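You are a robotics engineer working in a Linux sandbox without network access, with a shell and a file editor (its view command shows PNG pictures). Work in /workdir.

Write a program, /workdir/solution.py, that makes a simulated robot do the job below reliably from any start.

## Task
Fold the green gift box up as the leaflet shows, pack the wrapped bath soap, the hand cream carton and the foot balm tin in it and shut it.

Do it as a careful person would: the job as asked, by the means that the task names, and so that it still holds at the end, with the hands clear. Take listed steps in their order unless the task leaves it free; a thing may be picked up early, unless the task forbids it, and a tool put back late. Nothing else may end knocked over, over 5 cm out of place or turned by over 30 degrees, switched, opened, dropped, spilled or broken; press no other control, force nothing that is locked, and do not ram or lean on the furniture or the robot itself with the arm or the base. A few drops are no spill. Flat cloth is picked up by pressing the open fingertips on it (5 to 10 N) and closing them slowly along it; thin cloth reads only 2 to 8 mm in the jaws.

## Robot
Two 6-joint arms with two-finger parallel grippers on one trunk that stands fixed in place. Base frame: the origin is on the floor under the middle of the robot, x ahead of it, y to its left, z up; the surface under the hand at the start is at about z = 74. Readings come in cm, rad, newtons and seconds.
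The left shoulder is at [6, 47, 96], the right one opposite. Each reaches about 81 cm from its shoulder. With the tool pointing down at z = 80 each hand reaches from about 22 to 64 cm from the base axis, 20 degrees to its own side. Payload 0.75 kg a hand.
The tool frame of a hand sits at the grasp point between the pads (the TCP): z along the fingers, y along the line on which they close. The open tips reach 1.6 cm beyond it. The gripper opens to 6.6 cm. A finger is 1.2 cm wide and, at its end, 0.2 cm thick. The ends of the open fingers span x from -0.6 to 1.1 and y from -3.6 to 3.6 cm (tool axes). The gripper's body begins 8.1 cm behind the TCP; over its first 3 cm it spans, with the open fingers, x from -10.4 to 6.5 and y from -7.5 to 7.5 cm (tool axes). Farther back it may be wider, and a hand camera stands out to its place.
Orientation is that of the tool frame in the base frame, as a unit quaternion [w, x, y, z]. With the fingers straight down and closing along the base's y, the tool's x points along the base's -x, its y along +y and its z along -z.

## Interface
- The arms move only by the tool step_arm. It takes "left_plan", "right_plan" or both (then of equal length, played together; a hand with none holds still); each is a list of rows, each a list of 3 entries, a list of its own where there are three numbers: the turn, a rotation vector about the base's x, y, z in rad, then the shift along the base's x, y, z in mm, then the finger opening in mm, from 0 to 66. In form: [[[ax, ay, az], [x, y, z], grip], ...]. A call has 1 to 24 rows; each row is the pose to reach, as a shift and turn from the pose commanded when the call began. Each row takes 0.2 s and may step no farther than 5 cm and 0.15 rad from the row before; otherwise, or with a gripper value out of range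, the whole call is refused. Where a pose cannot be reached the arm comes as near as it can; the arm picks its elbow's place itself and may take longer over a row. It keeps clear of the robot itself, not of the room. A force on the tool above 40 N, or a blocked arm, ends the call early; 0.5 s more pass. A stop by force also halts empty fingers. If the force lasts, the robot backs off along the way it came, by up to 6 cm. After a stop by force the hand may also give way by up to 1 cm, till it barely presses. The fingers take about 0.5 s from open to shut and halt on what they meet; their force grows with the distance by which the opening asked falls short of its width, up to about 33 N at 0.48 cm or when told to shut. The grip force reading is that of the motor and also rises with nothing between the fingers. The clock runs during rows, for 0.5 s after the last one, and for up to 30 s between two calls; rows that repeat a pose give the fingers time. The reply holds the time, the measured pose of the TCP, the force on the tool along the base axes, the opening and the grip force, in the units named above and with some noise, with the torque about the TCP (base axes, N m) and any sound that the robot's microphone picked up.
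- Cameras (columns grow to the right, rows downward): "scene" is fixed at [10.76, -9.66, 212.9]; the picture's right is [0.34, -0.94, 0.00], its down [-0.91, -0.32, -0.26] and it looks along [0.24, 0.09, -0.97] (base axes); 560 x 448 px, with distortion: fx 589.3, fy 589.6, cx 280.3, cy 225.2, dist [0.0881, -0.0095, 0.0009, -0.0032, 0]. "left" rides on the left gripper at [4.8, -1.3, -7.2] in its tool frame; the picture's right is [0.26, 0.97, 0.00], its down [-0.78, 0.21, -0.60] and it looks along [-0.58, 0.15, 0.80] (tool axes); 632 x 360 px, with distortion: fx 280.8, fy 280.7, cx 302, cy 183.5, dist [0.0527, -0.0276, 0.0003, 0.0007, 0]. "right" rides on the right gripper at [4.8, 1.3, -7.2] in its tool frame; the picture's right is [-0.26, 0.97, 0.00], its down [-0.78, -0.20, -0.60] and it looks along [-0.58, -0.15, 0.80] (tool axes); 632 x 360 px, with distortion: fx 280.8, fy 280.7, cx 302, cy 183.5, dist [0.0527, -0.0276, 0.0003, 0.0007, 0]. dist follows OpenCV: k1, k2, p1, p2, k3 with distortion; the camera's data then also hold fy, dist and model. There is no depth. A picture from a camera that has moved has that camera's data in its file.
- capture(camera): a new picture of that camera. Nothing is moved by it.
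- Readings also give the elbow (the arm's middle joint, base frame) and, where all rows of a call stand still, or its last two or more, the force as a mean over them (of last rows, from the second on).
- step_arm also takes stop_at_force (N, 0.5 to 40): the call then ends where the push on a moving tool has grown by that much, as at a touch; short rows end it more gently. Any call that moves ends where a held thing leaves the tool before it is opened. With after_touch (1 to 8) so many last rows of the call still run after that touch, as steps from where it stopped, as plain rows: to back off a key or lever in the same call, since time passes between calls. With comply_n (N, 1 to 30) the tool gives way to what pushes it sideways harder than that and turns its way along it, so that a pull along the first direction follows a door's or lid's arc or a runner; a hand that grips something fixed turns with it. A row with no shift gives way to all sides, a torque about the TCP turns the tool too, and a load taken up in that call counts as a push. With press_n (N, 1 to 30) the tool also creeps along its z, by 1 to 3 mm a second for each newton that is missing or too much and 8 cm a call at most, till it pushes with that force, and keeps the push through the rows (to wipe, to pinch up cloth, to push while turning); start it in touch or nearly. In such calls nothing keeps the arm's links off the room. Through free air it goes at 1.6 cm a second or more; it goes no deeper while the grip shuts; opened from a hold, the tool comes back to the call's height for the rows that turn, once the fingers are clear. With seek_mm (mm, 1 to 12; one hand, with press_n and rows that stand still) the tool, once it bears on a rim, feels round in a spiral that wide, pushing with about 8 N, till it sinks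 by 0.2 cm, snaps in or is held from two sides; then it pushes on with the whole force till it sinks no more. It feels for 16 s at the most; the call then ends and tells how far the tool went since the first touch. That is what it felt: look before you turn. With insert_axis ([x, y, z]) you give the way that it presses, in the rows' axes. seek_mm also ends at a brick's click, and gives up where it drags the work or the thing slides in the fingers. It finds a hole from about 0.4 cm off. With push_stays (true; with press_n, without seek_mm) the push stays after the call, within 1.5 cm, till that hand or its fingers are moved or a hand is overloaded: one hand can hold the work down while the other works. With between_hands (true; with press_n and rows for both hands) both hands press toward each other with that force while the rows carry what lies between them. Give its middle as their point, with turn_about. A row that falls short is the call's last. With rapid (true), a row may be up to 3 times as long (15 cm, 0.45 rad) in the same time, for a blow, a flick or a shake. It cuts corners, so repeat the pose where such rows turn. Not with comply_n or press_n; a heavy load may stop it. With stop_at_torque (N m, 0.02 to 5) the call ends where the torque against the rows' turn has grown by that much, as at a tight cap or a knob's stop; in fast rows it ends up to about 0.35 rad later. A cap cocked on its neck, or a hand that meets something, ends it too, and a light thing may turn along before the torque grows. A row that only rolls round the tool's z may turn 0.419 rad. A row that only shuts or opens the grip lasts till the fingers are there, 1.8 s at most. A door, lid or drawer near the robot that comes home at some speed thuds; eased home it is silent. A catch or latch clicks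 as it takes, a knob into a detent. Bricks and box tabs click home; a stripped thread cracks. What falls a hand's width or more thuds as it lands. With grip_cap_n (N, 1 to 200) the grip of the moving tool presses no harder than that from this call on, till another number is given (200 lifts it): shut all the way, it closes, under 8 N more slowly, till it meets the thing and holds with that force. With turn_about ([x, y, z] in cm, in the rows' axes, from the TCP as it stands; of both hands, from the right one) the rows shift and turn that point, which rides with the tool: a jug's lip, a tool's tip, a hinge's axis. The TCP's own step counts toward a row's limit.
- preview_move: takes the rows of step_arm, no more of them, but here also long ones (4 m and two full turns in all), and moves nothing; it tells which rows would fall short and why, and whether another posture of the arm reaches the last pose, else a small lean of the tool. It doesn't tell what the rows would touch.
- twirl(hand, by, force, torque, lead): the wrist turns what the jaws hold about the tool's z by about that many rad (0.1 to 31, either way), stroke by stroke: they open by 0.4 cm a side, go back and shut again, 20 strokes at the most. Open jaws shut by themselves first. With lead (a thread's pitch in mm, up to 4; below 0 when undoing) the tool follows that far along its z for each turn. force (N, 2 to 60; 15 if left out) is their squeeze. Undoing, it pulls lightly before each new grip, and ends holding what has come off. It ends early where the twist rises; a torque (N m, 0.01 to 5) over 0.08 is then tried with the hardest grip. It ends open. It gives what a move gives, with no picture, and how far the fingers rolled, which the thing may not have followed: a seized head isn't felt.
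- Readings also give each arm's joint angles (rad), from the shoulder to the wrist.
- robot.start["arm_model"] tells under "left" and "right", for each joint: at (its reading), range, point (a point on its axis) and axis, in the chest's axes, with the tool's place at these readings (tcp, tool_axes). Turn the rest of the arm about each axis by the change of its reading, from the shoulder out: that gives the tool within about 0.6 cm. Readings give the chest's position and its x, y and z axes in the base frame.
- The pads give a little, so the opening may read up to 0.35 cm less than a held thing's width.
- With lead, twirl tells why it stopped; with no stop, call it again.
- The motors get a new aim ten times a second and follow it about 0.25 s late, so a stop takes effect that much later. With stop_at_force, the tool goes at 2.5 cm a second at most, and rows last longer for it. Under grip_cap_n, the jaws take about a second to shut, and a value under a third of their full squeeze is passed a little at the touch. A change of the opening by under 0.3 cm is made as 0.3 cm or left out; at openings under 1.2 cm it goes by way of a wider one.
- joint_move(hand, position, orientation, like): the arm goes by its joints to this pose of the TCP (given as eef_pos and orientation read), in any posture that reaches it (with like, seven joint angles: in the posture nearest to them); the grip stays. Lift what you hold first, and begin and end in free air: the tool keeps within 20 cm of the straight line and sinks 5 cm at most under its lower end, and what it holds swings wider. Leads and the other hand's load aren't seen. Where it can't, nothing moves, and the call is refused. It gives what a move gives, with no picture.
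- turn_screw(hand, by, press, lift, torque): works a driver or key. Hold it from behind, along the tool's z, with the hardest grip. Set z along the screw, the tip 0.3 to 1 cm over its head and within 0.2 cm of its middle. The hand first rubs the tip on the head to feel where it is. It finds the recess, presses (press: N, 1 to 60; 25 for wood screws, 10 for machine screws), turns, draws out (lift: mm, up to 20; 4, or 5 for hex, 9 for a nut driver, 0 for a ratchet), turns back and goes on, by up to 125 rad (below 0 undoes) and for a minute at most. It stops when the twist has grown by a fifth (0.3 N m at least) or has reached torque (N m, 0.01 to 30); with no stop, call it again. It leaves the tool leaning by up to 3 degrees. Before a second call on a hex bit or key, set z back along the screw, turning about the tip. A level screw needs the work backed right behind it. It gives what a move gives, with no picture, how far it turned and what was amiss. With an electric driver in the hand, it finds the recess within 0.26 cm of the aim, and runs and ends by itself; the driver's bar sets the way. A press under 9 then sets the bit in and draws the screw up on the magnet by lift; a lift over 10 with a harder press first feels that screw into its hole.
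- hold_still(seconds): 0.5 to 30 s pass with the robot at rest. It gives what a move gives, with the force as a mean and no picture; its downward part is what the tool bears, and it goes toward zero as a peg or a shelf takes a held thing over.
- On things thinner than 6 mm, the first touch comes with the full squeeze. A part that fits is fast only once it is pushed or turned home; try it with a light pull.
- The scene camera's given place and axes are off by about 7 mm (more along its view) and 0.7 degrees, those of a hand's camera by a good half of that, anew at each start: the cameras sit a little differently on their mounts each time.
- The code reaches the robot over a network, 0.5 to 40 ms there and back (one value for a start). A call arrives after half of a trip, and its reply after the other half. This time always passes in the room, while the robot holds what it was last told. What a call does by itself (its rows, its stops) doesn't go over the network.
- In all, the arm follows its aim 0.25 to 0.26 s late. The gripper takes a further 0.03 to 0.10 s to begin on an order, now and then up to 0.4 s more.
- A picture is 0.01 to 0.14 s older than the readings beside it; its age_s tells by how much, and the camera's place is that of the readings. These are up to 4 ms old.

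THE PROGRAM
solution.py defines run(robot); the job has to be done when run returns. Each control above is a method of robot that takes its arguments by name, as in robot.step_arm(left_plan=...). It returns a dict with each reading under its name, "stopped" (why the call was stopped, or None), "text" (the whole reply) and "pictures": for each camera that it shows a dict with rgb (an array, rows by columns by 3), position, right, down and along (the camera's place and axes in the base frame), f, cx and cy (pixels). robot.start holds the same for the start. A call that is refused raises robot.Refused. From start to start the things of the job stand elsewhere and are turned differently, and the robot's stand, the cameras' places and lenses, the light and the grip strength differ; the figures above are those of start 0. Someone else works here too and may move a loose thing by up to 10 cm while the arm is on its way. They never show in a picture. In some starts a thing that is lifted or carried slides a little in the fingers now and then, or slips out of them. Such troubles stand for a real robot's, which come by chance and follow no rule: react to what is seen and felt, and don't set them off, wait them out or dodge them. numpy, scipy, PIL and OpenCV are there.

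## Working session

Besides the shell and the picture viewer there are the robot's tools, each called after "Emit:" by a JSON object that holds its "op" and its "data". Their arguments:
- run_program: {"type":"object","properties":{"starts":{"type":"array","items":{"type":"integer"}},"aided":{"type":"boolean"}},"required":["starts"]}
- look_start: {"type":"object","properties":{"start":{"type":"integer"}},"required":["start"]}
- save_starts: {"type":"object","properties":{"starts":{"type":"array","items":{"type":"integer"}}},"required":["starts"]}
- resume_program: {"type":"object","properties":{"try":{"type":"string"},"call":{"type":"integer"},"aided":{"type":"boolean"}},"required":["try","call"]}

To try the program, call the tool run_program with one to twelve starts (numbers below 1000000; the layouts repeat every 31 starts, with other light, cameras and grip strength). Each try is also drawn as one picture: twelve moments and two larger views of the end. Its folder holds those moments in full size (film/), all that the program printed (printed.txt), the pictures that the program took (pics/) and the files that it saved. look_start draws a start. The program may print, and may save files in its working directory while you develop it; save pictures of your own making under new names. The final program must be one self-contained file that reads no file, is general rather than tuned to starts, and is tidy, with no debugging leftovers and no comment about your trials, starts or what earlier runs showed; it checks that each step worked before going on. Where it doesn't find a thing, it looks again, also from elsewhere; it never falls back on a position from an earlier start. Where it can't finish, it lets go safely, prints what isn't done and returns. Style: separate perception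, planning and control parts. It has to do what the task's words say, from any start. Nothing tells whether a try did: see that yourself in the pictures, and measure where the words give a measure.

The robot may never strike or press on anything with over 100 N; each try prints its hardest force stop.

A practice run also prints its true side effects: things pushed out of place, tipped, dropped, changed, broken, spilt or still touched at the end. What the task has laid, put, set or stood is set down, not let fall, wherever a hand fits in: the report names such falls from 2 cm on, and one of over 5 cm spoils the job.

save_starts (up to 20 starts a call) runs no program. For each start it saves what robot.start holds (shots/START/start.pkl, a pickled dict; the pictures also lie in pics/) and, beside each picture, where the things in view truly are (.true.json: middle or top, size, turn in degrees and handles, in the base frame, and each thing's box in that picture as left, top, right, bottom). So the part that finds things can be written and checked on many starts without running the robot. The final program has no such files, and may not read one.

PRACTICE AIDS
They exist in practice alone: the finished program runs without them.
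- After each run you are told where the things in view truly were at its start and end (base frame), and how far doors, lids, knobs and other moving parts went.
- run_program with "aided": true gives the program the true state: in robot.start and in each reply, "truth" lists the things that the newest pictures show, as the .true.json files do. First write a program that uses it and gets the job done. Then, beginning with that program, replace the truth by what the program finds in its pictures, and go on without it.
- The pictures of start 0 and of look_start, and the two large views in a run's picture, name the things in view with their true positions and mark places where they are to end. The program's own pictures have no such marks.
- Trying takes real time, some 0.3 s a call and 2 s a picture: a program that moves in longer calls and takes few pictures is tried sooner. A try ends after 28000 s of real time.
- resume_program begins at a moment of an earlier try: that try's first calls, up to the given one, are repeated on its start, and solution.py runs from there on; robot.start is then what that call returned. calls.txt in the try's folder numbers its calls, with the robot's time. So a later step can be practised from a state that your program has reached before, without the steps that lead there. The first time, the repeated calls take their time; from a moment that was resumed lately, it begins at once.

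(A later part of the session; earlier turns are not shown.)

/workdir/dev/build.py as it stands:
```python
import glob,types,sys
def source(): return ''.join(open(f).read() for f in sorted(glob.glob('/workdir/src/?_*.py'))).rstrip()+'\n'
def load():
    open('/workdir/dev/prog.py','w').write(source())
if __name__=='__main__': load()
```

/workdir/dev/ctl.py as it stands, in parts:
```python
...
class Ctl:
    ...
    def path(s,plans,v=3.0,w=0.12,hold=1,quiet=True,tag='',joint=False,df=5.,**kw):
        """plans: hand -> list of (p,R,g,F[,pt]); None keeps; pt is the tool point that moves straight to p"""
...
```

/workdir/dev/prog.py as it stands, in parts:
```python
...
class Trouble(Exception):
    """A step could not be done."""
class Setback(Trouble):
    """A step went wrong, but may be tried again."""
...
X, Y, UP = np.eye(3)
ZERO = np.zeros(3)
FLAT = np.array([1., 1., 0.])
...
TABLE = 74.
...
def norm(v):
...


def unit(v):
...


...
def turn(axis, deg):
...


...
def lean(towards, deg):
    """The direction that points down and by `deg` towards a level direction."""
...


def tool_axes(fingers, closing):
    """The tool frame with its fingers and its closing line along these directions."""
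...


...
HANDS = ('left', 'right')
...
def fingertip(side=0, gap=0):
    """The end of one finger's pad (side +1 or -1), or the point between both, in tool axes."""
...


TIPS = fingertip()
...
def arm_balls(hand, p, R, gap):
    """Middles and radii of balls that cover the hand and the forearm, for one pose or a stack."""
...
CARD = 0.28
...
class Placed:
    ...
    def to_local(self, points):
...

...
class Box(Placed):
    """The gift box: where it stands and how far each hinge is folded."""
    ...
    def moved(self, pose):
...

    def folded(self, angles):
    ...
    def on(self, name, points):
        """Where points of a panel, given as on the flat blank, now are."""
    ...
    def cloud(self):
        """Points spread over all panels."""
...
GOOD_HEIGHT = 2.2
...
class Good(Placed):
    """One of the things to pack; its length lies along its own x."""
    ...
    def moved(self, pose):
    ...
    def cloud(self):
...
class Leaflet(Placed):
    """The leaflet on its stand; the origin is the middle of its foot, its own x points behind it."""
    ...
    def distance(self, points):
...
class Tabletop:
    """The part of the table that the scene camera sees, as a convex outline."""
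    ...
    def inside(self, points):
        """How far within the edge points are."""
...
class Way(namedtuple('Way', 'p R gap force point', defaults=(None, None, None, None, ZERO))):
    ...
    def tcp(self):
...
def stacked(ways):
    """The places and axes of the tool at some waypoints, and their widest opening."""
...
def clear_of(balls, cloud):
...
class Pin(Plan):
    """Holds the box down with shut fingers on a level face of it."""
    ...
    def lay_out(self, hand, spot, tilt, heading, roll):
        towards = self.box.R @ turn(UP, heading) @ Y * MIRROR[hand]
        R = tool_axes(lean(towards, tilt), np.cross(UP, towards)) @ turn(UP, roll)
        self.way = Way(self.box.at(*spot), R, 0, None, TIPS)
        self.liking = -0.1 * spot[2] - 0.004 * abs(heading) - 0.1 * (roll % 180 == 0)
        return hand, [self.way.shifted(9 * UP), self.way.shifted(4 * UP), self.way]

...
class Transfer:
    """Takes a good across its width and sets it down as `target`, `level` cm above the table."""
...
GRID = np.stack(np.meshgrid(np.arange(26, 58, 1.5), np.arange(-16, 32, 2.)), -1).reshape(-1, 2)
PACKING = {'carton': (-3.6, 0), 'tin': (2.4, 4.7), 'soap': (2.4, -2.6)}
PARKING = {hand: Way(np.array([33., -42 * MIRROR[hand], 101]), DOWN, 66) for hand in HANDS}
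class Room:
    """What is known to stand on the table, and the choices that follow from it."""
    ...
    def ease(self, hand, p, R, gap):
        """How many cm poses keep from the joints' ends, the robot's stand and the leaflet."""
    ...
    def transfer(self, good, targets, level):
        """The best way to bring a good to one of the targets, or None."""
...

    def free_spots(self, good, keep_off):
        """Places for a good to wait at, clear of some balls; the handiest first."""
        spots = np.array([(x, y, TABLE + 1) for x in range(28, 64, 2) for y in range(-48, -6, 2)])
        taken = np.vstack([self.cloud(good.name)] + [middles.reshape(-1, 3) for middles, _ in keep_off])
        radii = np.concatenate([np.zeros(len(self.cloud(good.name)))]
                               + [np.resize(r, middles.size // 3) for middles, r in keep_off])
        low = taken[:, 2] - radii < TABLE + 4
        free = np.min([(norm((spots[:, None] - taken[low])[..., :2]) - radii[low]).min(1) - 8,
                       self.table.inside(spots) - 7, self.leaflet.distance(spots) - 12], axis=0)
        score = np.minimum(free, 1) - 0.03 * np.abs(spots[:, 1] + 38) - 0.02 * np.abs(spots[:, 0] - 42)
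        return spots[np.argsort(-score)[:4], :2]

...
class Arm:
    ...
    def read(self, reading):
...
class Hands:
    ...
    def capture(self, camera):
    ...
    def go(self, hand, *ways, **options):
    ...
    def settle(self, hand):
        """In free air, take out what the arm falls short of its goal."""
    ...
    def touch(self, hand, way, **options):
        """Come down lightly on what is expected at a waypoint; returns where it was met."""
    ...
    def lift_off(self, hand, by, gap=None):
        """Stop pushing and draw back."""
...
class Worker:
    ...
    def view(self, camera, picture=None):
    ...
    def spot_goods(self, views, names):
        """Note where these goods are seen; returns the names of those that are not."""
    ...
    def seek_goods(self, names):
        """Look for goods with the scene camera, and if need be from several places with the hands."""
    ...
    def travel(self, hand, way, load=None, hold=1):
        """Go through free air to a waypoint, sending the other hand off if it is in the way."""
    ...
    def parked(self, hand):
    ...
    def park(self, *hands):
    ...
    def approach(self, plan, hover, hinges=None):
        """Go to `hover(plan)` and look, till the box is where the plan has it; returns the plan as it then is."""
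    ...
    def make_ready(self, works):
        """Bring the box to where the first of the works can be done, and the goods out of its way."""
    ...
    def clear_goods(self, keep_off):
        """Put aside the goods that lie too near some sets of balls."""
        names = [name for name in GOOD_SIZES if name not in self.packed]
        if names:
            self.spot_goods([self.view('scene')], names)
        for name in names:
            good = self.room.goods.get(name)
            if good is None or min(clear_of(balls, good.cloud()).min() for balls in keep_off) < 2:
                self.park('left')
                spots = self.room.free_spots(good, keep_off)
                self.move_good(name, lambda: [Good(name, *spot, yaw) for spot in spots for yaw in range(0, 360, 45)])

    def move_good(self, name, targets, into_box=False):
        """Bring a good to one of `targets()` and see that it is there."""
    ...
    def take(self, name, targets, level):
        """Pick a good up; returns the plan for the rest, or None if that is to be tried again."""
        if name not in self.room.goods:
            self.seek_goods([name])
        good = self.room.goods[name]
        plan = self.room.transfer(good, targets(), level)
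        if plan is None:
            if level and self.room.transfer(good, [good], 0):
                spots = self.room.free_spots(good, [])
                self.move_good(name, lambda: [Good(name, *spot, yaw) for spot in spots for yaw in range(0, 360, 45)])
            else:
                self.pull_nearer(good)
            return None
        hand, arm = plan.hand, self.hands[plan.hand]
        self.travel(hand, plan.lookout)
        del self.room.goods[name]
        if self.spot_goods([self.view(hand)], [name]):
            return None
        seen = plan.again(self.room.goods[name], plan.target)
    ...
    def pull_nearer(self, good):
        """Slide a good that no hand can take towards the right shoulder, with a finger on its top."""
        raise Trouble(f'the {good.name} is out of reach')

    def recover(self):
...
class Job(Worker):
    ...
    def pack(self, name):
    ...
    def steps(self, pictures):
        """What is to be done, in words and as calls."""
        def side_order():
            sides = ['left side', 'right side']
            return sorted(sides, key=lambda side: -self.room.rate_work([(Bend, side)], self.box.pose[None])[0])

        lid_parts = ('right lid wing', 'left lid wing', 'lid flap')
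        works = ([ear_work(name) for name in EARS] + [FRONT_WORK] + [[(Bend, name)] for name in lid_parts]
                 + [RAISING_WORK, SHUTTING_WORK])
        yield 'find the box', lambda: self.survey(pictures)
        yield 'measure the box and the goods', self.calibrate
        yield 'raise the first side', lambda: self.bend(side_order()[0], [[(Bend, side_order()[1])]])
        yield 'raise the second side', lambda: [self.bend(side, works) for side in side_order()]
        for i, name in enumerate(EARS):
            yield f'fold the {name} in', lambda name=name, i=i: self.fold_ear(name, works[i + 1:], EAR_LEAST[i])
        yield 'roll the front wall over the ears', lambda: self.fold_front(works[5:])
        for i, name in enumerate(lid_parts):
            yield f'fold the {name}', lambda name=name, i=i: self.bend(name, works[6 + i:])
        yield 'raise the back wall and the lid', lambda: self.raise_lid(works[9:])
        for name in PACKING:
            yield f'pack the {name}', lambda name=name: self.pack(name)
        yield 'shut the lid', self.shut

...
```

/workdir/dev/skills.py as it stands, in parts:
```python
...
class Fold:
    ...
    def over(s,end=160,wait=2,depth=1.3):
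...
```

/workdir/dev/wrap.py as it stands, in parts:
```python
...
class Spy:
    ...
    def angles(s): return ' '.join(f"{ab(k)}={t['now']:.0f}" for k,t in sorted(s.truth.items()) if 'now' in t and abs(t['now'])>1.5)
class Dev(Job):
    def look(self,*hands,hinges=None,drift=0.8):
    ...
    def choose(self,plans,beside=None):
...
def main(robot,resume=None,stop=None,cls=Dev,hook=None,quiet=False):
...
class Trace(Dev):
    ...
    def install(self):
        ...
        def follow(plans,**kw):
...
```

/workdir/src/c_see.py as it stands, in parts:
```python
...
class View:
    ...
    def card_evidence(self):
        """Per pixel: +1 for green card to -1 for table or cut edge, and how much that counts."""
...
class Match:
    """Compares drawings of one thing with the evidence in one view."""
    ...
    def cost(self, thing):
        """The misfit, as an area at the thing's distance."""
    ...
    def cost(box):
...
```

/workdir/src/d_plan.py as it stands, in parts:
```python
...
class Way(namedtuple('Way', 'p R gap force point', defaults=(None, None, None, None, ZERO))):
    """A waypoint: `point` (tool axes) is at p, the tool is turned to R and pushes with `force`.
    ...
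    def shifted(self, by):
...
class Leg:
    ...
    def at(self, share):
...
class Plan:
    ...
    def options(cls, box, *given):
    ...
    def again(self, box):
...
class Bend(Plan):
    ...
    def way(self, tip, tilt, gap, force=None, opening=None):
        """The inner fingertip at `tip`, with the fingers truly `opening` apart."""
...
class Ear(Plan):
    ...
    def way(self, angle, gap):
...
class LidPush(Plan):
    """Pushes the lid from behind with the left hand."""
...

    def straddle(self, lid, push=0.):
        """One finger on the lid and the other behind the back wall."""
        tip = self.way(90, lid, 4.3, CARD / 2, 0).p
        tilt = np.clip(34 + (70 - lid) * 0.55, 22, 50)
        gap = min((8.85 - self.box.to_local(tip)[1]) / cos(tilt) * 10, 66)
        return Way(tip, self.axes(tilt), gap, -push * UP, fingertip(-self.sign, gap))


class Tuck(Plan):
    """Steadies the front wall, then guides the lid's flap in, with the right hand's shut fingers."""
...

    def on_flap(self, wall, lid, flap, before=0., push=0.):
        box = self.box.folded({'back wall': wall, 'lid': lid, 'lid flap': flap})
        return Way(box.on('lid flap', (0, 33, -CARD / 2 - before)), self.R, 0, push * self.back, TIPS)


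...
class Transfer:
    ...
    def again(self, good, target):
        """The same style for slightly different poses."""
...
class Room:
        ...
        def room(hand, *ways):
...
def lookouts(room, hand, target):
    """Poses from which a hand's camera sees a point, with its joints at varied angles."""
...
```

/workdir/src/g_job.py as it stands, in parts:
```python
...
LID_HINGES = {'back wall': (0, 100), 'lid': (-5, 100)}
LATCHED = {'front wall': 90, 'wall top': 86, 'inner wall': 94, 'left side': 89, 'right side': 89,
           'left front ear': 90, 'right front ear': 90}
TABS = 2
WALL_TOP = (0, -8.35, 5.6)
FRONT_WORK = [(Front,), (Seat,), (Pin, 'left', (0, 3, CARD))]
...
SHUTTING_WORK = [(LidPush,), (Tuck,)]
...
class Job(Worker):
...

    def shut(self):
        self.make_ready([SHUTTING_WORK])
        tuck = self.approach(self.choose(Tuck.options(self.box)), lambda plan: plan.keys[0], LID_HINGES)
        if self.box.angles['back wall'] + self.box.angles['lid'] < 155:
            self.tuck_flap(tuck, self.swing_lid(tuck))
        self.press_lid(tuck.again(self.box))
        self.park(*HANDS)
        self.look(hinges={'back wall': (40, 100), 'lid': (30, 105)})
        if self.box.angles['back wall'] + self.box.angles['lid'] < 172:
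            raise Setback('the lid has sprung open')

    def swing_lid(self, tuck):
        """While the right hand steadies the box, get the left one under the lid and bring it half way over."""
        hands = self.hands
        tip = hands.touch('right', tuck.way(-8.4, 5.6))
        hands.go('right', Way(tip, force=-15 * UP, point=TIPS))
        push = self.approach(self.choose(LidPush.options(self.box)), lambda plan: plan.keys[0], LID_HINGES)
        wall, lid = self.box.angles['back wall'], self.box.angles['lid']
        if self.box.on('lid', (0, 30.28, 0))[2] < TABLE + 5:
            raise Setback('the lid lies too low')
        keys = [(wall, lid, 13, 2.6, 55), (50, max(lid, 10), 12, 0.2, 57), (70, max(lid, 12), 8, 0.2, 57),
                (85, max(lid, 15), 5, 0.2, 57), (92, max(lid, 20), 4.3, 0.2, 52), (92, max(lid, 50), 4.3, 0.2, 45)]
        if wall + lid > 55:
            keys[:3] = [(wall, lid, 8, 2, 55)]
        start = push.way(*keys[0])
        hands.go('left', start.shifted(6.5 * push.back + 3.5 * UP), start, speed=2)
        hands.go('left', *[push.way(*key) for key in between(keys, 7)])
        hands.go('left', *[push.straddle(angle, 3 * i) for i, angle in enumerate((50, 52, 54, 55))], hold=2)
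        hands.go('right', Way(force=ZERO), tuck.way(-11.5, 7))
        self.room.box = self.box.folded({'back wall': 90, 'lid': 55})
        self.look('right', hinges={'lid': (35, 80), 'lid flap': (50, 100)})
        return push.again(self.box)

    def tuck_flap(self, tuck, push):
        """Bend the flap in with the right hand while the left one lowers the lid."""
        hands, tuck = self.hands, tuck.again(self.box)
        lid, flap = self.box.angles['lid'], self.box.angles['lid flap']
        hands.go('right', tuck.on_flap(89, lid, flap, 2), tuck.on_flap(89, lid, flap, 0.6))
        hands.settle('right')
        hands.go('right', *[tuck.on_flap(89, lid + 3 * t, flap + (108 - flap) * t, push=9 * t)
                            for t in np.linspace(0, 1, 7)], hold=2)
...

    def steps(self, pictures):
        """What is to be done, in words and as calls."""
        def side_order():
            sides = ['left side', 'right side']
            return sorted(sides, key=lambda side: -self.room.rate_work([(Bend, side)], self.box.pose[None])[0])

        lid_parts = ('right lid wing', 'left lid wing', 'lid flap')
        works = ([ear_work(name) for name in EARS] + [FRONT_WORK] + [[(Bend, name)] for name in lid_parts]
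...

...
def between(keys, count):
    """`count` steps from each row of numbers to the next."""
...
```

```bash
cd /workdir; python3 - <<'E'
s=open('src/g_job.py').read()
a=s.index("    def shut(self):"); b=s.index("    def steps(self")
s=s[:a]+'''    def shut(self):
        self.make_ready([SHUTTING_WORK])
        tuck = self.approach(self.choose(Tuck.options(self.box)), lambda plan: plan.keys[0], LID_HINGES)
        if self.box.angles['back wall'] + self.box.angles['lid'] < 160:
            self.tuck_flap(tuck, self.swing_lid(tuck))
        self.press_lid(tuck.again(self.box))
        self.room.box = self.box.folded(SHUT)
        self.park('left')
        self.travel('right', lookouts(self.room, 'right', self.box.at(0, -4))[2])
        self.look('right', hinges={'lid': (30, 94)})
        if self.box.angles['lid'] < 83:
            raise Setback('the lid has sprung open')
        self.park('right')

    def swing_lid(self, tuck):
        """While the right hand steadies the box, get the left one under the lid and bring it half way over."""
        hands = self.hands
        tip = hands.touch('right', tuck.way(-8.4, 5.6))
        hands.go('right', Way(tip, force=-15 * UP, point=TIPS))
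        push = self.approach(self.choose(LidPush.options(self.box)), lambda plan: plan.keys[0], LID_HINGES)
        wall, lid = self.box.angles['back wall'], self.box.angles['lid']
        if self.box.on('lid', (0, 30.28, 0))[2] < TABLE + 5:
            raise Setback('the lid lies too low')
        keys = [(wall, lid, 13, 2.6, 55), (50, max(lid, 10), 12, 0.2, 57), (70, max(lid, 12), 8, 0.2, 57),
                (85, max(lid, 15), 5, 0.2, 57), (92, max(lid, 20), 4.3, 0.2, 52), (92, max(lid, 50), 4.3, 0.2, 45)]
        if wall + lid > 75:
            keys[:5] = [(wall, lid, 1, 2.5, 55), (92, lid, 1, 0.2, 55)]
        start = push.way(*keys[0])
        hands.go('left', start.shifted(6.5 * push.back + 3.5 * UP), start, speed=2)
        hands.go('left', *[push.way(*key) for key in between(keys, 7)])
        hands.go('left', *[push.straddle(angle, 0, 3 * i) for i, angle in enumerate((50, 52, 54, 55))], hold=2)
        hands.go('right', Way(force=ZERO), tuck.way(-13, 7.5))
        self.room.box = self.box.folded({'back wall': 90, 'lid': 57})
        self.look('right', hinges={'lid': (35, 80), 'lid flap': (45, 100)})
        return push.again(self.box)

    def tuck_flap(self, tuck, push):
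        """Bend the flap in with the right hand and draw it down, while the left one backs the box."""
        hands, tuck = self.hands, tuck.again(self.box)
        lid, flap = self.box.angles['lid'], self.box.angles['lid flap']
        hands.go('right', tuck.on_flap(lid, flap, 2.5), tuck.on_flap(lid, flap, 0.6))
        hands.settle('right')
        keys = between([(lid, 55, flap, 0, 9), (lid + 4, 58, 108, 10, 6), (76, 72, 106, 10, 5)], 12)
        hands.follow({'right': [tuck.on_flap(lid, flap, push=force) for lid, _, flap, force, _ in keys],
                      'left': [push.straddle(lid, 0.8 * force, down) for _, lid, _, force, down in keys]}, hold=3)
        if self.box.to_local(hands['right'].at(TIPS))[1] < -7.9:
            raise Setback('the flap did not bend in')
        hands.follow({'right': [Way(force=ZERO), tuck.way(-11.5, 7.5)],
                      'left': [push.straddle(76, 0, 9), push.straddle(80, 0, 10)]}, speed=1, force_rate=3)

    def press_lid(self, tuck):
        """Press the lid down near its front edge, and feel that it goes all the way."""
        hands = self.hands
        hands.go('right', tuck.way(-11, 12), tuck.way(-5.5, 11.5))
        hands.go('right', tuck.way(-5.5, 5.7), tuck.way(-5.5, 5.7)._replace(force=-8 * UP), speed=0.8, hold=2)
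        height = hands['right'].at(TIPS)[2] - TABLE
        if not self.parked('left'):
            hands.lift_off('left', 9 * UP, 66)
        hands.lift_off('right', 9 * UP)
        if height > 6.4:
            raise Setback('the lid does not go down')

'''+s[b:]
s=s.replace("TABS = 2\n","SHUT = {'back wall': 89, 'lid': 92, 'lid flap': 87, 'left lid wing': 90, 'right lid wing': 90}\nTABS = 2\n")
open('src/g_job.py','w').write(s)
s=open('src/d_plan.py').read()
s=s.replace('''    def straddle(self, lid, push=0.):''','''    def straddle(self, lid, forward=0., down=0.):''').replace("gap, -push * UP, fingertip(-self.sign, gap))","gap, -forward * self.back - down * UP, fingertip(-self.sign, gap))")
s=s.replace('''    def on_flap(self, wall, lid, flap, before=0., push=0.):
        box = self.box.folded({'back wall': wall, ''','''    def on_flap(self, lid, flap, before=0., push=0.):
        box = self.box.folded({'back wall': 89, ''')
open('src/d_plan.py','w').write(s)
E
python3 dev/build.py
cat > solution.py <<'E'
import sys; sys.path.insert(0,'/workdir/dev')
from wrap import *
class T(Trace):
    who=('tuck_flap','press_lid'); cam='scene'; show=('back wall','lid','lid flap')
def hook(job):
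    job.room.box=job.box.folded(LATCHED); job.install(); job.shut()
    for w in lookouts(job.room,'right',job.box.at(0,-4)):
        job.travel('right',w); v=job.view('right'); m=Match(v,v.card_evidence(),job.box,40)
        print(job.box.to_local(v.position),[round(m.cost(job.box.folded({'lid':l})),1) for l in range(76,97,3)])
def run(robot): main(robot,resume=(91,16,5),hook=hook,cls=T)
E
```

```text
(no output)
```

Emit:
{"op": "resume_program", "data": {"try": "091_start5", "call": 606, "aided": true}}

```text
start 5: the program ran to its end; ended at 1167 s after 50 calls; force stops 0; side effects: none; picture: runs/097_start5/film.png
truly, at the start (base frame, cm): green gift box middle [38.0, 3.6, 74.1], turned 27.0 degrees; wrapped bath soap middle [50.9, -31.3, 75.1], turned -172.0 degrees; green gift box inside top [37.9, 3.8, 74.3], turned 27.0 degrees; hand cream carton middle [37.6, -39.4, 75.1], turned 121.0 degrees; foot balm tin middle [40.6, -24.5, 75.1], turned 101.0 degrees; green gift box left side middle [27.0, -1.9, 74.1], turned to 0.0 degrees (shut 90.0, open 0.0); green gift box front wall middle [43.1, -6.5, 74.1], turned to -0.0 degrees (shut 90.0, open 0.0); green gift box left front ear middle [32.0, -12.0, 74.1], turned to -0.0 degrees (shut 90.0, open 0.0); green gift box back wall middle [32.9, 13.7, 74.1], turned to -0.0 degrees (shut 90.0, open 0.0); green gift box wall top middle [44.4, -9.2, 74.1], turned to -0.0 degrees (shut 90.0, open 0.0); green gift box left back ear middle [21.9, 8.1, 74.1], turned to 0.0 degrees (shut 90.0, open 0.0); green gift box right side middle [49.0, 9.1, 74.1], turned to -0.0 degrees (shut 90.0, open 0.0); green gift box inner wall middle [45.7, -11.8, 74.1], turned to -0.0 degrees (shut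 90.0, open 0.0); green gift box right front ear middle [54.0, -0.9, 74.1], turned to -0.0 degrees (shut 90.0, open 0.0); green gift box right back ear middle [43.9, 19.2, 74.1], turned to 0.0 degrees (shut 90.0, open 0.0); green gift box lid middle [28.1, 23.4, 74.1], turned to -0.0 degrees (shut 90.0, open 0.0)
truly, at the end (base frame, cm): green gift box middle [35.6, 0.7, 74.1], turned -8.0 degrees; wrapped bath soap middle [37.3, -2.5, 75.4], turned -100.0 degrees; foot balm tin middle [38.7, 4.7, 75.4], turned 91.0 degrees; green gift box wall top middle [34.4, -7.6, 79.5], turned to 86.2 degrees (shut 90.0, open 0.0); green gift box front wall middle [34.3, -7.9, 76.8], turned to 89.5 degrees (shut 90.0, open 0.0); green gift box inner wall middle [34.4, -7.2, 76.9], turned to 93.0 degrees (shut 90.0, open 0.0); green gift box lid flap middle [34.5, -6.8, 76.6], turned to 85.2 degrees (shut 90.0, open 0.0); green gift box left side middle [26.0, 2.1, 76.8], turned to 89.7 degrees (shut 90.0, open 0.0); green gift box right front ear middle [41.0, -8.5, 76.8], turned to 89.6 degrees (shut 90.0, open 0.0); green gift box left lid wing middle [26.5, 2.4, 77.0], turned to 89.3 degrees (shut 90.0, open 0.0); green gift box lid middle [35.7, 1.4, 79.1], turned to 94.6 degrees (shut 90.0, open 0.0); green gift box right lid wing middle [44.7, -0.2, 77.0], turned to 90.7 degrees (shut 90.0, open 0.0); green gift box right side middle [45.1, -0.7, 76.8], turned to 89.7 degrees (shut 90.0, open 0.0); green gift box back wall middle [36.8, 9.4, 76.8], turned to 87.8 degrees (shut 90.0, open 0.0); green gift box right back ear middle [43.4, 8.0, 76.8], turned to 89.6 degrees (shut 90.0, open 0.0)
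truly, parts that move: green gift box left side turns from 90 (shut) to 0 (open) degrees: 0 at the start, 0 to 89.7 on the way, 89.7 at the end; green gift box front wall turns from 90 (shut) to 0 (open) degrees: -0 at the start, -0 to 89.7 on the way, 89.5 at the end; green gift box left front ear turns from 90 (shut) to 0 (open) degrees: -0 at the start, -0 to -0 on the way, -0 at the end; green gift box back wall turns from 90 (shut) to 0 (open) degrees: -0 at the start, -0 to 90.5 on the way, 87.8 at the end; green gift box wall top turns from 90 (shut) to 0 (open) degrees: -0 at the start, -0 to 86.3 on the way, 86.2 at the end; green gift box left back ear turns from 90 (shut) to 0 (open) degrees: 0 at the start, 0 to 90.1 on the way, 89.7 at the end; green gift box right side turns from 90 (shut) to 0 (open) degrees: -0 at the start, -0 to 89.7 on the way, 89.7 at the end; green gift box inner wall turns from 90 (shut) to 0 (open) degrees: -0 at the start, -0 to 93 on the way, 93 at the end
  plan Tuck (1,) 7.5 
  #609 approach r [36.1  0.7 -8.8] e[ 0.5  0.2 -0. ] bw=20/22 l=-0/-1 trim[ 0.2 -0.1  0. ]0.4 w0.000
  plan LidPush (1,) 13.2 
  #618 approach l [36.1  0.7 -8.6] e[0.5 0.2 0.2] bw=23/22 l=-2/-1 trim[0.1 0.4 0. ]0.2 w0.000
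  #625 swing_lid r [36.1  0.6 -8.6] e[0.6 0.1 0.1] l=59/59 lf=70/70 trim[ 0.  -0.2  0. ]0.4 w0.031
      #627 L2057 r +[-0.05 -7.87 13.05] -[-0.05 -7.87 13.05] g0/0/5 F[-2 -2  1] T[35.5  0.5 -8.7] bw=90 l=59 lf=70
      #631 L2060 r +[-0.01 -6.19  7.54] -[-0.01 -6.19  7.54] g0/0/5 F[ 0 -8  4] T[35.6   0.6  -8.23] bw=86 l=79 lf=128
      #633 L2064 r +[ -0.19 -11.26   7.52] -[ -0.19 -11.26   7.52] g0/0/5 F[ 2  3 -3] T[35.6   0.7  -8.29] bw=88 l=93 lf=87
      #635 L2070 r +[ 0.06 -5.29 11.56] -[ 0.06 -5.29 11.56] g0/0/6 F[-2 -3  1] T[35.6   0.7  -8.24] bw=88 l=94 lf=86
      #637 L2071 r +[-0.14 -5.61  5.13] -[-0.14 -5.61  5.13] g0/0/5 F[0 1 6] T[35.6   0.7  -8.21] bw=88 l=94 lf=85
  #643 shut r [36.1  0.8 -8.1] e[0.5 0.1 0.1] l=87/95 trim[ 0.2 -0.   0.1]0.1 w0.002
[-5.4 -8.8 29.3] [64.6, 49.7, 36.4, 27.5, 19.4, 19.7, 19.7]
[-6.4 -7.2 24.3] [111.5, 84.7, 57.3, 35.6, 16.9, 11.2, 11.5]
[  1.5 -10.8  24.3] [47.2, 37.3, 27.4, 16.9, 10.2, 10.1, 10.1]
[-16.8  -0.3  22.5] [63.9, 45.6, 32.5, 23.3, 15.3, 9.0, 9.0]
[  5.1 -32.9  27.7] [12.6, 12.2, 10.9, 11.3, 10.2, 9.8, 9.7]
[-15.7 -23.7  22.9] [57.8, 47.2, 35.2, 24.6, 14.3, 8.5, 8.5]
travel err [0.3 0.4 0.5] [ 0.   0.  -0.1]
#656 [43s] bw=88 fw=90 iw=93 lbe=90 lfe=90 llw=89 ls=90 l=95 lf=85 rbe=90 rfe=90 rlw=91 rs=90 wt=86
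```

```bash
cd /workdir; sed -i "s/(lid + 4, 58, 108, 10, 6), (76, 72, 106, 10, 5)/(lid + 4, 58, 108, 8, 6), (76, 72, 106, 8, 5)/; s/self.box.at(0, -4))\[2\])/self.box.at(0, -4))[1])/; s/if self.box.angles\['lid'\] < 83:/if self.box.angles['lid'] < 84:/" src/g_job.py; sed -n '1,/^CARD\|^Panel/p' src/b_model.py | sed -n '1,95p'; tail -8 src/b_model.py
```

```text
# ---------------------------------------------------------------- models

HANDS = ('left', 'right')
OTHER = {'left': 'right', 'right': 'left'}
MIRROR = {'left': -1, 'right': 1}
SHOULDER = {'left': np.array([6., 47., 96.]), 'right': np.array([6., -47., 96.])}
UPPER_ARM, ELBOW_OFFSET, FOREARM, HAND_LENGTH = np.hypot(30, 6), np.arctan2(6, 30), 30., 20.
JOINT_LOW = np.array([-3.054, -1.815, ELBOW_OFFSET + 0.15, -3.054, 0.15, -3.054])
JOINT_HIGH = np.array([3.054, 1.222, 3.107, 3.054, 2.155, 3.054])
SAG = np.radians([0, -1.5, -0.42, 0, -0.1, 0])
STAND_FRONT, STAND_TOP = 17.4, 88.


def forward(hand, q):
    """Place and axes of the tool at these joint angles."""
    m = MIRROR[hand]
    base = spin(UP, m * q[0])
    forearm = base @ spin(Y, q[1] + q[2])
    R = forearm @ spin(UP, m * q[3]) @ spin(Y, q[4]) @ spin(UP, m * q[5])
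    elbow = SHOULDER[hand] + (base @ spin(Y, q[1] + ELBOW_OFFSET))[:, 2] * UPPER_ARM
    return elbow + forearm[:, 2] * FOREARM + R[:, 2] * HAND_LENGTH, R


def inverse(hand, p, R):
    """Joint angles for a pose or a stack of poses; out of reach, the elbow is straight."""
    m = MIRROR[hand]
    wrist = p - R[..., 2] * HAND_LENGTH - SHOULDER[hand]
    span = norm(wrist)
    base = np.arctan2(wrist[..., 1], wrist[..., 0])
    tilt = np.arctan2(norm(wrist[..., :2]), wrist[..., 2])

    def corner(a, b):
        return np.arccos(np.clip((a * a + span * span - b * b) / (2 * a * span), -1, 1))

    upper, fore = tilt - corner(UPPER_ARM, FOREARM), tilt + corner(FOREARM, UPPER_ARM)
    M = np.swapaxes(spin(UP, base) @ spin(Y, fore), -1, -2) @ R
    return np.stack([m * base, upper - ELBOW_OFFSET, fore - upper + ELBOW_OFFSET,
                     m * np.arctan2(M[..., 1, 2], M[..., 0, 2]),
                     np.arccos(np.clip(M[..., 2, 2], -1, 1)),
                     m * np.arctan2(M[..., 2, 1], -M[..., 2, 0])], -1)


def jacobian(hand, q, point=ZERO):
    """How a point of the tool shifts, and the tool turns, with each joint."""
    p, R = forward(hand, q)
    moved = [forward(hand, q + step) for step in np.eye(6) * 1e-5]
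    return np.array([np.r_[a - p + (B - R) @ point, (B @ R.T)[(2, 0, 1), (1, 2, 0)]] for a, B in moved]).T / 1e-5


def fingertip(side=0, gap=0):
    """The end of one finger's pad (side +1 or -1), or the point between both, in tool axes."""
    return np.array([0.33, side * gap / 20, 1.6])


TIPS = fingertip()


def hand_balls(hand, gap):
    """Balls (x, y, z, radius in tool axes) that cover a hand; the first six are its fingers."""
    balls = [(x, side * (gap / 20 + y), z, r) for side in (-1, 1)
             for x, y, z, r in ((0.3, 0.3, 0.6, 0.9), (0, 0.9, -1.9, 1.7), (-0.2, 1.6, -5, 2.8))]
    balls += [(-0.2, y, -8.5, 2.4) for y in (-5.8, -2, 2, 5.8)]
    balls += [(-8.7, 0, -11.6, 3.5), (-4.5, 0, -12, 2), (4.9, 1.3 * MIRROR[hand], -8.2, 1.7),
              (-0.6, 0, -12, 3.6), (-0.6, 0, -16, 3.6), (0, 0, -20.5, 3.4)]
    return np.array(balls)


def arm_balls(hand, p, R, gap):
    """Middles and radii of balls that cover the hand and the forearm, for one pose or a stack."""
    balls, q = hand_balls(hand, gap), inverse(hand, p, R)
    middles = p[..., None, :] + balls[:, :3] @ np.swapaxes(R, -1, -2)
    forearm = (spin(UP, MIRROR[hand] * q[..., 0]) @ spin(Y, q[..., 1] + q[..., 2]))[..., 2]
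    back = np.array([4.5, 9, 14, 20, 28])[:, None]
    middles = np.concatenate([middles, (p - R[..., 2] * HAND_LENGTH)[..., None, :]
                              - back * forearm[..., None, :]], -2)
    return middles, np.r_[balls[:, 3], [3.2] * len(back)]


CARD = 0.28
        return [np.array([sheet, sheet])]

    def distance(self, points):
        x, y, z = np.moveaxis(self.to_local(points), -1, 0)
        front = (z * self.SLOPE - x) / np.hypot(1, self.SLOPE)
        return np.max([front, x - self.DEPTH, np.abs(y) - self.WIDTH / 2, z - self.HEIGHT], axis=0)
```

```bash
cd /workdir; python3 dev/build.py; cat > solution.py <<'E'
import sys; sys.path.insert(0,'/workdir/dev')
from wrap import *
class T(Trace):
    who=('touch',); cam='scene'; show=('wall top',)
def hook(job):
    job.room.box=job.box.folded(LATCHED); job.install()
    pin=Pin(job.box,'right',(0,-1,CARD),30,0,180); print(job.box.R.T@pin.way.R)
    pin=job.approach(pin,lambda p:p.keys[0]); H=job.hands; print(job.box.to_local(H.touch('right',pin.way)))
    job.travel('left',Way(job.box.at(-22,-2,14),tool_axes(lean(job.box.R[:,0],50),job.box.R[:,1]),66)) if 0 else None
    H.capture('right')
def run(robot): main(robot,resume=(91,12,26),hook=hook,cls=T)
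E
```

```text
(no output)
```

Emit:
{"op": "resume_program", "data": {"try": "091_start26", "call": 593, "aided": true}}

```text
start 26: the program ran to its end; ended at 1063 s after 11 calls; force stops 3, the hardest at 42 N; side effects: gb box is still touched; picture: runs/098_start26/film.png
truly, at the start (base frame, cm): green gift box middle [43.5, 16.5, 74.1], turned 0.0 degrees; wrapped bath soap middle [48.9, -17.0, 75.1], turned -152.0 degrees; green gift box inside top [43.5, 16.7, 74.3], turned 0.0 degrees; hand cream carton middle [35.0, -32.4, 75.1], turned 73.0 degrees; foot balm tin middle [38.2, -21.6, 75.1], turned 2.0 degrees; green gift box left front ear middle [31.2, 5.3, 74.1], turned to -0.0 degrees (shut 90.0, open 0.0); green gift box left side middle [31.2, 16.6, 74.1], turned to 0.0 degrees (shut 90.0, open 0.0); green gift box front wall middle [43.5, 5.2, 74.1], turned to -0.0 degrees (shut 90.0, open 0.0); green gift box wall top middle [43.4, 2.2, 74.1], turned to -0.0 degrees (shut 90.0, open 0.0); green gift box inner wall middle [43.4, -0.8, 74.1], turned to -0.0 degrees (shut 90.0, open 0.0); green gift box left back ear middle [31.3, 27.9, 74.1], turned to 0.0 degrees (shut 90.0, open 0.0); green gift box back wall middle [43.6, 27.8, 74.1], turned to -0.0 degrees (shut 90.0, open 0.0); green gift box right front ear middle [55.8, 5.1, 74.1], turned to -0.0 degrees (shut 90.0, open 0.0); green gift box right side middle [55.9, 16.4, 74.1], turned to 0.0 degrees (shut 90.0, open 0.0); green gift box right back ear middle [55.9, 27.7, 74.1], turned to 0.0 degrees (shut 90.0, open 0.0); green gift box left lid wing middle [32.5, 39.1, 74.1], turned to 0.0 degrees (shut 90.0, open 0.0)
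truly, at the end (base frame, cm): green gift box middle [36.7, 3.5, 74.1], turned -9.0 degrees; wrapped bath soap middle [45.0, -37.3, 75.1], turned 180.0 degrees; green gift box inside top [36.7, 3.7, 74.3], turned -9.0 degrees; foot balm tin middle [58.9, -37.4, 75.1], turned -98.0 degrees; green gift box inner wall middle [35.5, -4.4, 77.0], turned to 99.3 degrees (shut 90.0, open 0.0); green gift box front wall middle [35.4, -5.1, 76.8], turned to 89.6 degrees (shut 90.0, open 0.0); green gift box wall top middle [35.4, -4.8, 79.5], turned to 79.8 degrees (shut 90.0, open 0.0); green gift box lid flap middle [41.3, 34.0, 76.3], turned to 75.2 degrees (shut 90.0, open 0.0); green gift box left side middle [27.1, 4.9, 76.8], turned to 88.7 degrees (shut 90.0, open 0.0); green gift box right side middle [46.3, 2.0, 76.8], turned to 88.7 degrees (shut 90.0, open 0.0); green gift box left back ear middle [31.2, 12.9, 76.9], turned to 87.2 degrees (shut 90.0, open 0.0); green gift box right back ear middle [44.7, 10.9, 76.9], turned to 87.0 degrees (shut 90.0, open 0.0); green gift box back wall middle [38.4, 14.7, 74.2], turned to 0.1 degrees (shut 90.0, open 0.0); green gift box lid middle [40.0, 25.4, 74.2], turned to -0.1 degrees (shut 90.0, open 0.0); green gift box right lid wing middle [49.1, 24.4, 76.2], turned to 91.8 degrees (shut 90.0, open 0.0); green gift box left lid wing middle [30.9, 27.1, 76.2], turned to 90.3 degrees (shut 90.0, open 0.0)
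truly, parts that move: green gift box left front ear turns from 90 (shut) to 0 (open) degrees: -0 at the start, -0 to 172 on the way, 89.7 at the end; green gift box left side turns from 90 (shut) to 0 (open) degrees: 0 at the start, 0 to 88.8 on the way, 88.7 at the end; green gift box front wall turns from 90 (shut) to 0 (open) degrees: -0 at the start, -0 to 118.7 on the way, 89.6 at the end; green gift box wall top turns from 90 (shut) to 0 (open) degrees: -0 at the start, -0 to 112 on the way, 79.8 at the end; green gift box inner wall turns from 90 (shut) to 0 (open) degrees: -0 at the start, -0 to 111.3 on the way, 99.3 at the end; green gift box left back ear turns from 90 (shut) to 0 (open) degrees: 0 at the start, 0 to 88.1 on the way, 87.2 at the end; green gift box back wall turns from 90 (shut) to 0 (open) degrees: -0 at the start, -1 to 0.1 on the way, 0.1 at the end; green gift box right front ear turns from 90 (shut) to 0 (open) degrees: -0 at the start, -0 to 172 on the way, 89.6 at the end
[[-0.   1.   0. ]
 [ 0.9  0.   0.5]
 [ 0.5  0.  -0.9]]
  #596 approach r [37.6  3.  -8.9] e[ 0.9 -0.5 -0.3]  trim[-0.1 -0.  -0. ]0.2 w0.000
      #598 L1455 r +[ 0.09 -1.03  1.1 ] -[ 0.09 -1.03  1.1 ] g0/0/19 F[-4 -3  2] T[36.7   3.5  -8.61] wt=80
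      #603 L1457 r +[-0.02 -0.72  0.64] -[-0.02 -0.72  0.64] g0/0/19 F[-1 -1 13] T[36.7   3.5  -8.59] wt=80
[-0.  -0.7  0.6]
travel err [0.4 0.4 0.4] [ 0.   0.  -0.4]
#604 [5s] fw=90 iw=99 lbe=87 lfe=90 llw=90 ls=89 lf=75 rbe=87 rfe=90 rlw=92 rs=89 wt=80
```

```bash
cd /workdir; python3 - <<'E'
s=open('src/d_plan.py').read()
s=s.replace("self.way = Way(self.box.at(*spot), R, 0, None, TIPS)\n        self.liking = -0.1 * spot[2]","self.way = Way(self.box.at(*spot) + 0.6 * abs(R[2, 0]) * UP, R, 0, None, TIPS)\n        self.liking = -0.1 * spot[2]")
open('src/d_plan.py','w').write(s)
E
python3 dev/build.py; cat > tmp/reach2.py <<'E'
import sys,pickle; sys.path.insert(0,'/workdir/dev')
from prog import *
np.set_printoptions(precision=1,suppress=True,linewidth=200)
L=pickle.load(open('/workdir/tmp/layouts.pkl','rb'))
for k,n in ((0,'soap'),(1,'soap'),(1,'tin'),(2,'soap'),(10,'carton'),(19,'tin'),(20,'soap'),(21,'tin'),(25,'tin')):
    bp,outl,lf,goods=L[k]
    room=Room(); room.box=Box(*bp); room.leaflet=Leaflet(*lf); room.table=Tabletop.__new__(Tabletop); room.table.outline=outl
    room.goods={n:Good(n,*p) for n,p in goods.items()}; g=room.goods[n]; cloud=room.cloud(n); far=Leaflet(300,0,0)
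    res=[]
    for yaw in (range(0,360,15) if n=='tin' else (0,180)):
      for slant in (0,12,24,34,44,54):
        for side in (0,-10,10,-20,20):
          for sign in (1,-1):
            gg=g.moved(g.pose+(0,0,yaw)); t=Transfer(gg,gg,0,'right',sign,slant)
            R=turn(gg.R[:,0],side)@t.pick.R; w=t.pick._replace(R=R); lo=w.shifted(9*UP+2.5*R[:,0]*FLAT)
            e=room.ease('right',w.tcp(),R,w.gap); e2=room.ease('right',lo.tcp(),R,66); lf0=room.leaflet; room.leaflet=far; e3=room.ease('right',w.tcp(),R,w.gap); room.leaflet=lf0
            fr=clear_of(arm_balls('right',w.tcp(),R,w.gap),cloud)+0.6
            res.append((round(float(min(e,fr,2.5)-0.02*abs(side)-0.01*slant),1),yaw,slant,side,sign,*[round(float(v),1) for v in (e,e2,e3,fr)]))
    res.sort(reverse=True); print(k,n,g.pose,'leaf',round(room.leaflet.distance(g.origin),1),res[0],next(r for r in res if r[3]==0))
E
python3 tmp/reach2.py
```

```text
0 soap [ 64. -24.  92.] leaf 9.1 (2.2, 180, 0, 10, 1, 2.4, 0.1, 2.4, 3.7) (-0.3, 0, 34, 0, 1, 0.0, 1.3, 0.0, 5.0)
1 soap [ 62.7 -11.3 172. ] leaf 23.5 (2.1, 180, 44, 0, 1, 3.0, 6.9, 3.0, 2.6) (2.1, 180, 44, 0, 1, 3.0, 6.9, 3.0, 2.6)
1 tin [ 52.   -3.4 112. ] leaf 15.9 (2.3, 345, 24, 0, -1, 2.5, 0.4, 2.5, 3.3) (2.3, 345, 24, 0, -1, 2.5, 0.4, 2.5, 3.3)
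2 soap [  66.   -12.6 -178. ] leaf 12.0 (2.1, 180, 44, 0, 1, 2.9, 7.2, 2.9, 4.9) (2.1, 180, 44, 0, 1, 2.9, 7.2, 2.9, 4.9)
10 carton [ 23.7 -12.9 -51. ] leaf 34.7 (2.1, 180, 24, 10, 1, 2.5, 3.1, 2.5, 4.0) (1.9, 180, 34, 0, 1, 2.2, 2.8, 2.2, 2.7)
19 tin [ 69.4 -21.6 115. ] leaf 12.8 (2.2, 285, 34, 0, 1, 3.3, 6.7, 3.3, 2.7) (2.2, 285, 34, 0, 1, 3.3, 6.7, 3.3, 2.7)
20 soap [ 63.6 -14.8 -74. ] leaf 22.1 (2.0, 180, 12, -20, 1, 3.4, 3.1, 3.4, 10.7) (-3.9, 180, 0, 0, 1, -3.9, -3.9, -3.9, 11.0)
21 tin [ 22.7  -7.4 -27. ] leaf 41.3 (2.3, 225, 24, 0, -1, 2.8, 1.3, 2.8, 3.3) (2.3, 225, 24, 0, -1, 2.8, 1.3, 2.8, 3.3)
25 tin [  53.4    2.3 -116. ] leaf 19.5 (2.2, 180, 34, 0, 1, 3.2, 6.6, 3.2, 3.3) (2.2, 180, 34, 0, 1, 3.2, 6.6, 3.2, 3.3)
```

```bash
cd /workdir; python3 - <<'E'
s=open('src/d_plan.py').read()
s=s.replace('''    def free_spots(self, good, keep_off):
        """Places for a good to wait at, clear of some balls; the handiest first."""''','''    def pull(self, good):
        """A hand and two waypoints for its shut fingers that slide a good by its top to a handier place."""
        cloud, top, best = self.cloud(good.name), good.at(0, 0, GOOD_HEIGHT + 0.3), (-np.inf, None)
        shifts = [9 * turn(UP, heading) @ X for heading in range(0, 360, 20)]
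        shifts = [shift for shift in shifts if self.table.inside(top + shift) > 6
                  and cKDTree(cloud).query(good.cloud() + np.linspace(shift / 3, shift, 4)[:, None])[0].min() > 2]
        for shift in sorted(shifts, key=lambda shift: norm(top + shift - HANDY))[:3]:
            for hand, heading, tilt, roll in itertools.product(HANDS, range(0, 360, 30), (0, 20, 40), (0, 90, 180, 270)):
                towards = turn(UP, heading) @ X
                R = tool_axes(lean(towards, tilt), np.cross(UP, towards)) @ turn(UP, roll)
                ways = [Way(top + by, R, 0, None, TIPS) for by in (ZERO, shift, 8 * UP, shift + 8 * UP)]
                p, R, gap = stacked(ways)
                ease = min(self.ease(hand, p, R, gap).min(), clear_of(arm_balls(hand, p, R, gap), cloud).min())
                score = min(ease, self.PLENTY) - 0.01 * tilt - 0.3 * norm(top + shift - HANDY)
                if ease > 0.3 and score > best[0]:
                    best = (score, (hand, *ways[:2]))
        if best[1] is None:
            raise Trouble(f'the {good.name} is out of reach')
        return best[1]

    def waiting_places(self, good, keep_off):
        """Poses for a good to wait in, clear of some balls; the handiest first."""''')
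s=s.replace('''        return spots[np.argsort(-score)[:4], :2]''','''        return [Good(good.name, *spot[:2], yaw) for spot in spots[np.argsort(-score)[:4]] for yaw in range(0, 360, 45)]''')
s=s.replace("PACKING = {","HANDY = np.array([44., -28., TABLE])\nPACKING = {",1)
open('src/d_plan.py','w').write(s)
s=open('src/f_skills.py').read()
s=s.replace('''            good = self.room.goods.get(name)
            if good is None or min(clear_of(balls, good.cloud()).min() for balls in keep_off) < 2:
                self.park('left')
                spots = self.room.free_spots(good, keep_off)
                self.move_good(name, lambda: [Good(name, *spot, yaw) for spot in spots for yaw in range(0, 360, 45)])
''','''            if name not in self.room.goods:
                self.seek_goods([name])
            good = self.room.goods[name]
            if min(clear_of(balls, good.cloud()).min() for balls in keep_off) < 2:
                self.park('left')
                places = self.room.waiting_places(good, keep_off)
                self.move_good(name, lambda: places)
''')
s=s.replace('''            if level and self.room.transfer(good, [good], 0):
                spots = self.room.free_spots(good, [])
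                self.move_good(name, lambda: [Good(name, *spot, yaw) for spot in spots for yaw in range(0, 360, 45)])
''','''            places = self.room.waiting_places(good, [])
            if level and self.room.transfer(good, places, 0):
                self.move_good(name, lambda: places)
''')
s=s.replace('''        """Slide a good that no hand can take towards the right shoulder, with a finger on its top."""
        raise Trouble(f'the {good.name} is out of reach')
''','''        """Slide a good that no hand can take, with the shut fingers on its top."""
        hand, start, end = self.room.pull(good)
        self.travel(hand, start.shifted(8 * UP))
        self.spot_goods([self.view(hand)], [good.name])
        moved = self.room.goods.pop(good.name).origin - good.origin
        if norm(moved) < 2.5:
            tip, shift = self.hands.touch(hand, start.shifted(moved)), end.p - start.p
            self.hands.go(hand, Way(tip + shift, force=3 * unit(shift) - 6 * UP, point=TIPS), speed=1)
            self.hands.lift_off(hand, 8 * UP)
        self.park(hand)
''')
open('src/f_skills.py','w').write(s)
s=open('src/g_job.py').read()
s=s.replace('''    def shut(self):
        self.make_ready([SHUTTING_WORK])
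''','''    def repack(self):
        """Pack again what is seen outside the box."""
        self.park(*HANDS)
        self.look(drift=2)
        missing = self.spot_goods([self.view('scene')], PACKING)
        for name in PACKING:
            if name not in missing and np.abs(self.box.to_local(self.room.goods[name].origin)).max() > 9:
                self.packed.discard(name)
                self.pack(name)

    def shut(self):
        self.make_ready([SHUTTING_WORK])
''').replace('''        yield 'shut the lid', self.shut''','''        yield 'see that the goods are in the box', self.repack
        yield 'shut the lid', self.shut''')
open('src/g_job.py','w').write(s)
E
grep -n "free_spots" src/*.py; python3 dev/build.py; cat > tmp/reach.py <<'E'
import sys,pickle,time; sys.path.insert(0,'/workdir/dev')
from prog import *
np.set_printoptions(precision=1,suppress=True,linewidth=200)
L=pickle.load(open('/workdir/tmp/layouts.pkl','rb'))
for k,(bp,outl,lf,goods) in L.items():
    room=Room(); room.box=Box(*bp); room.leaflet=Leaflet(*lf); room.table=Tabletop.__new__(Tabletop); room.table.outline=outl
    room.goods={n:Good(n,*p) for n,p in goods.items()}
    for n,g in room.goods.items():
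        if k not in (0,1,2,10,19,20,21,25): continue
        t=room.transfer(g,room.waiting_places(g,[]),0)
        if t is None:
            t0=time.time(); h,a,b=room.pull(g); g2=g.moved(g.pose+np.r_[(b.p-a.p)[:2],0]); t=room.transfer(g2,room.waiting_places(g2,[]),0)
            print(k,n,g.pose,h,b.p,a.R[:,2],t and t.style,round(time.time()-t0,1))
E
python3 tmp/reach.py; cat > solution.py <<'E'
import sys; sys.path.insert(0,'/workdir/dev')
from wrap import *
def run(robot): main(robot,quiet=True)
E
```

```text
0 soap [ 64. -24.  92.] right [ 57.1 -29.8  76.5] [ 0.3  0.  -0.9] ('right', 1, 0) 0.7
20 soap [ 63.6 -14.8 -74. ] right [ 56.7 -20.6  76.5] [ 0.6  0.  -0.8] ('right', 1, 0) 0.7
```

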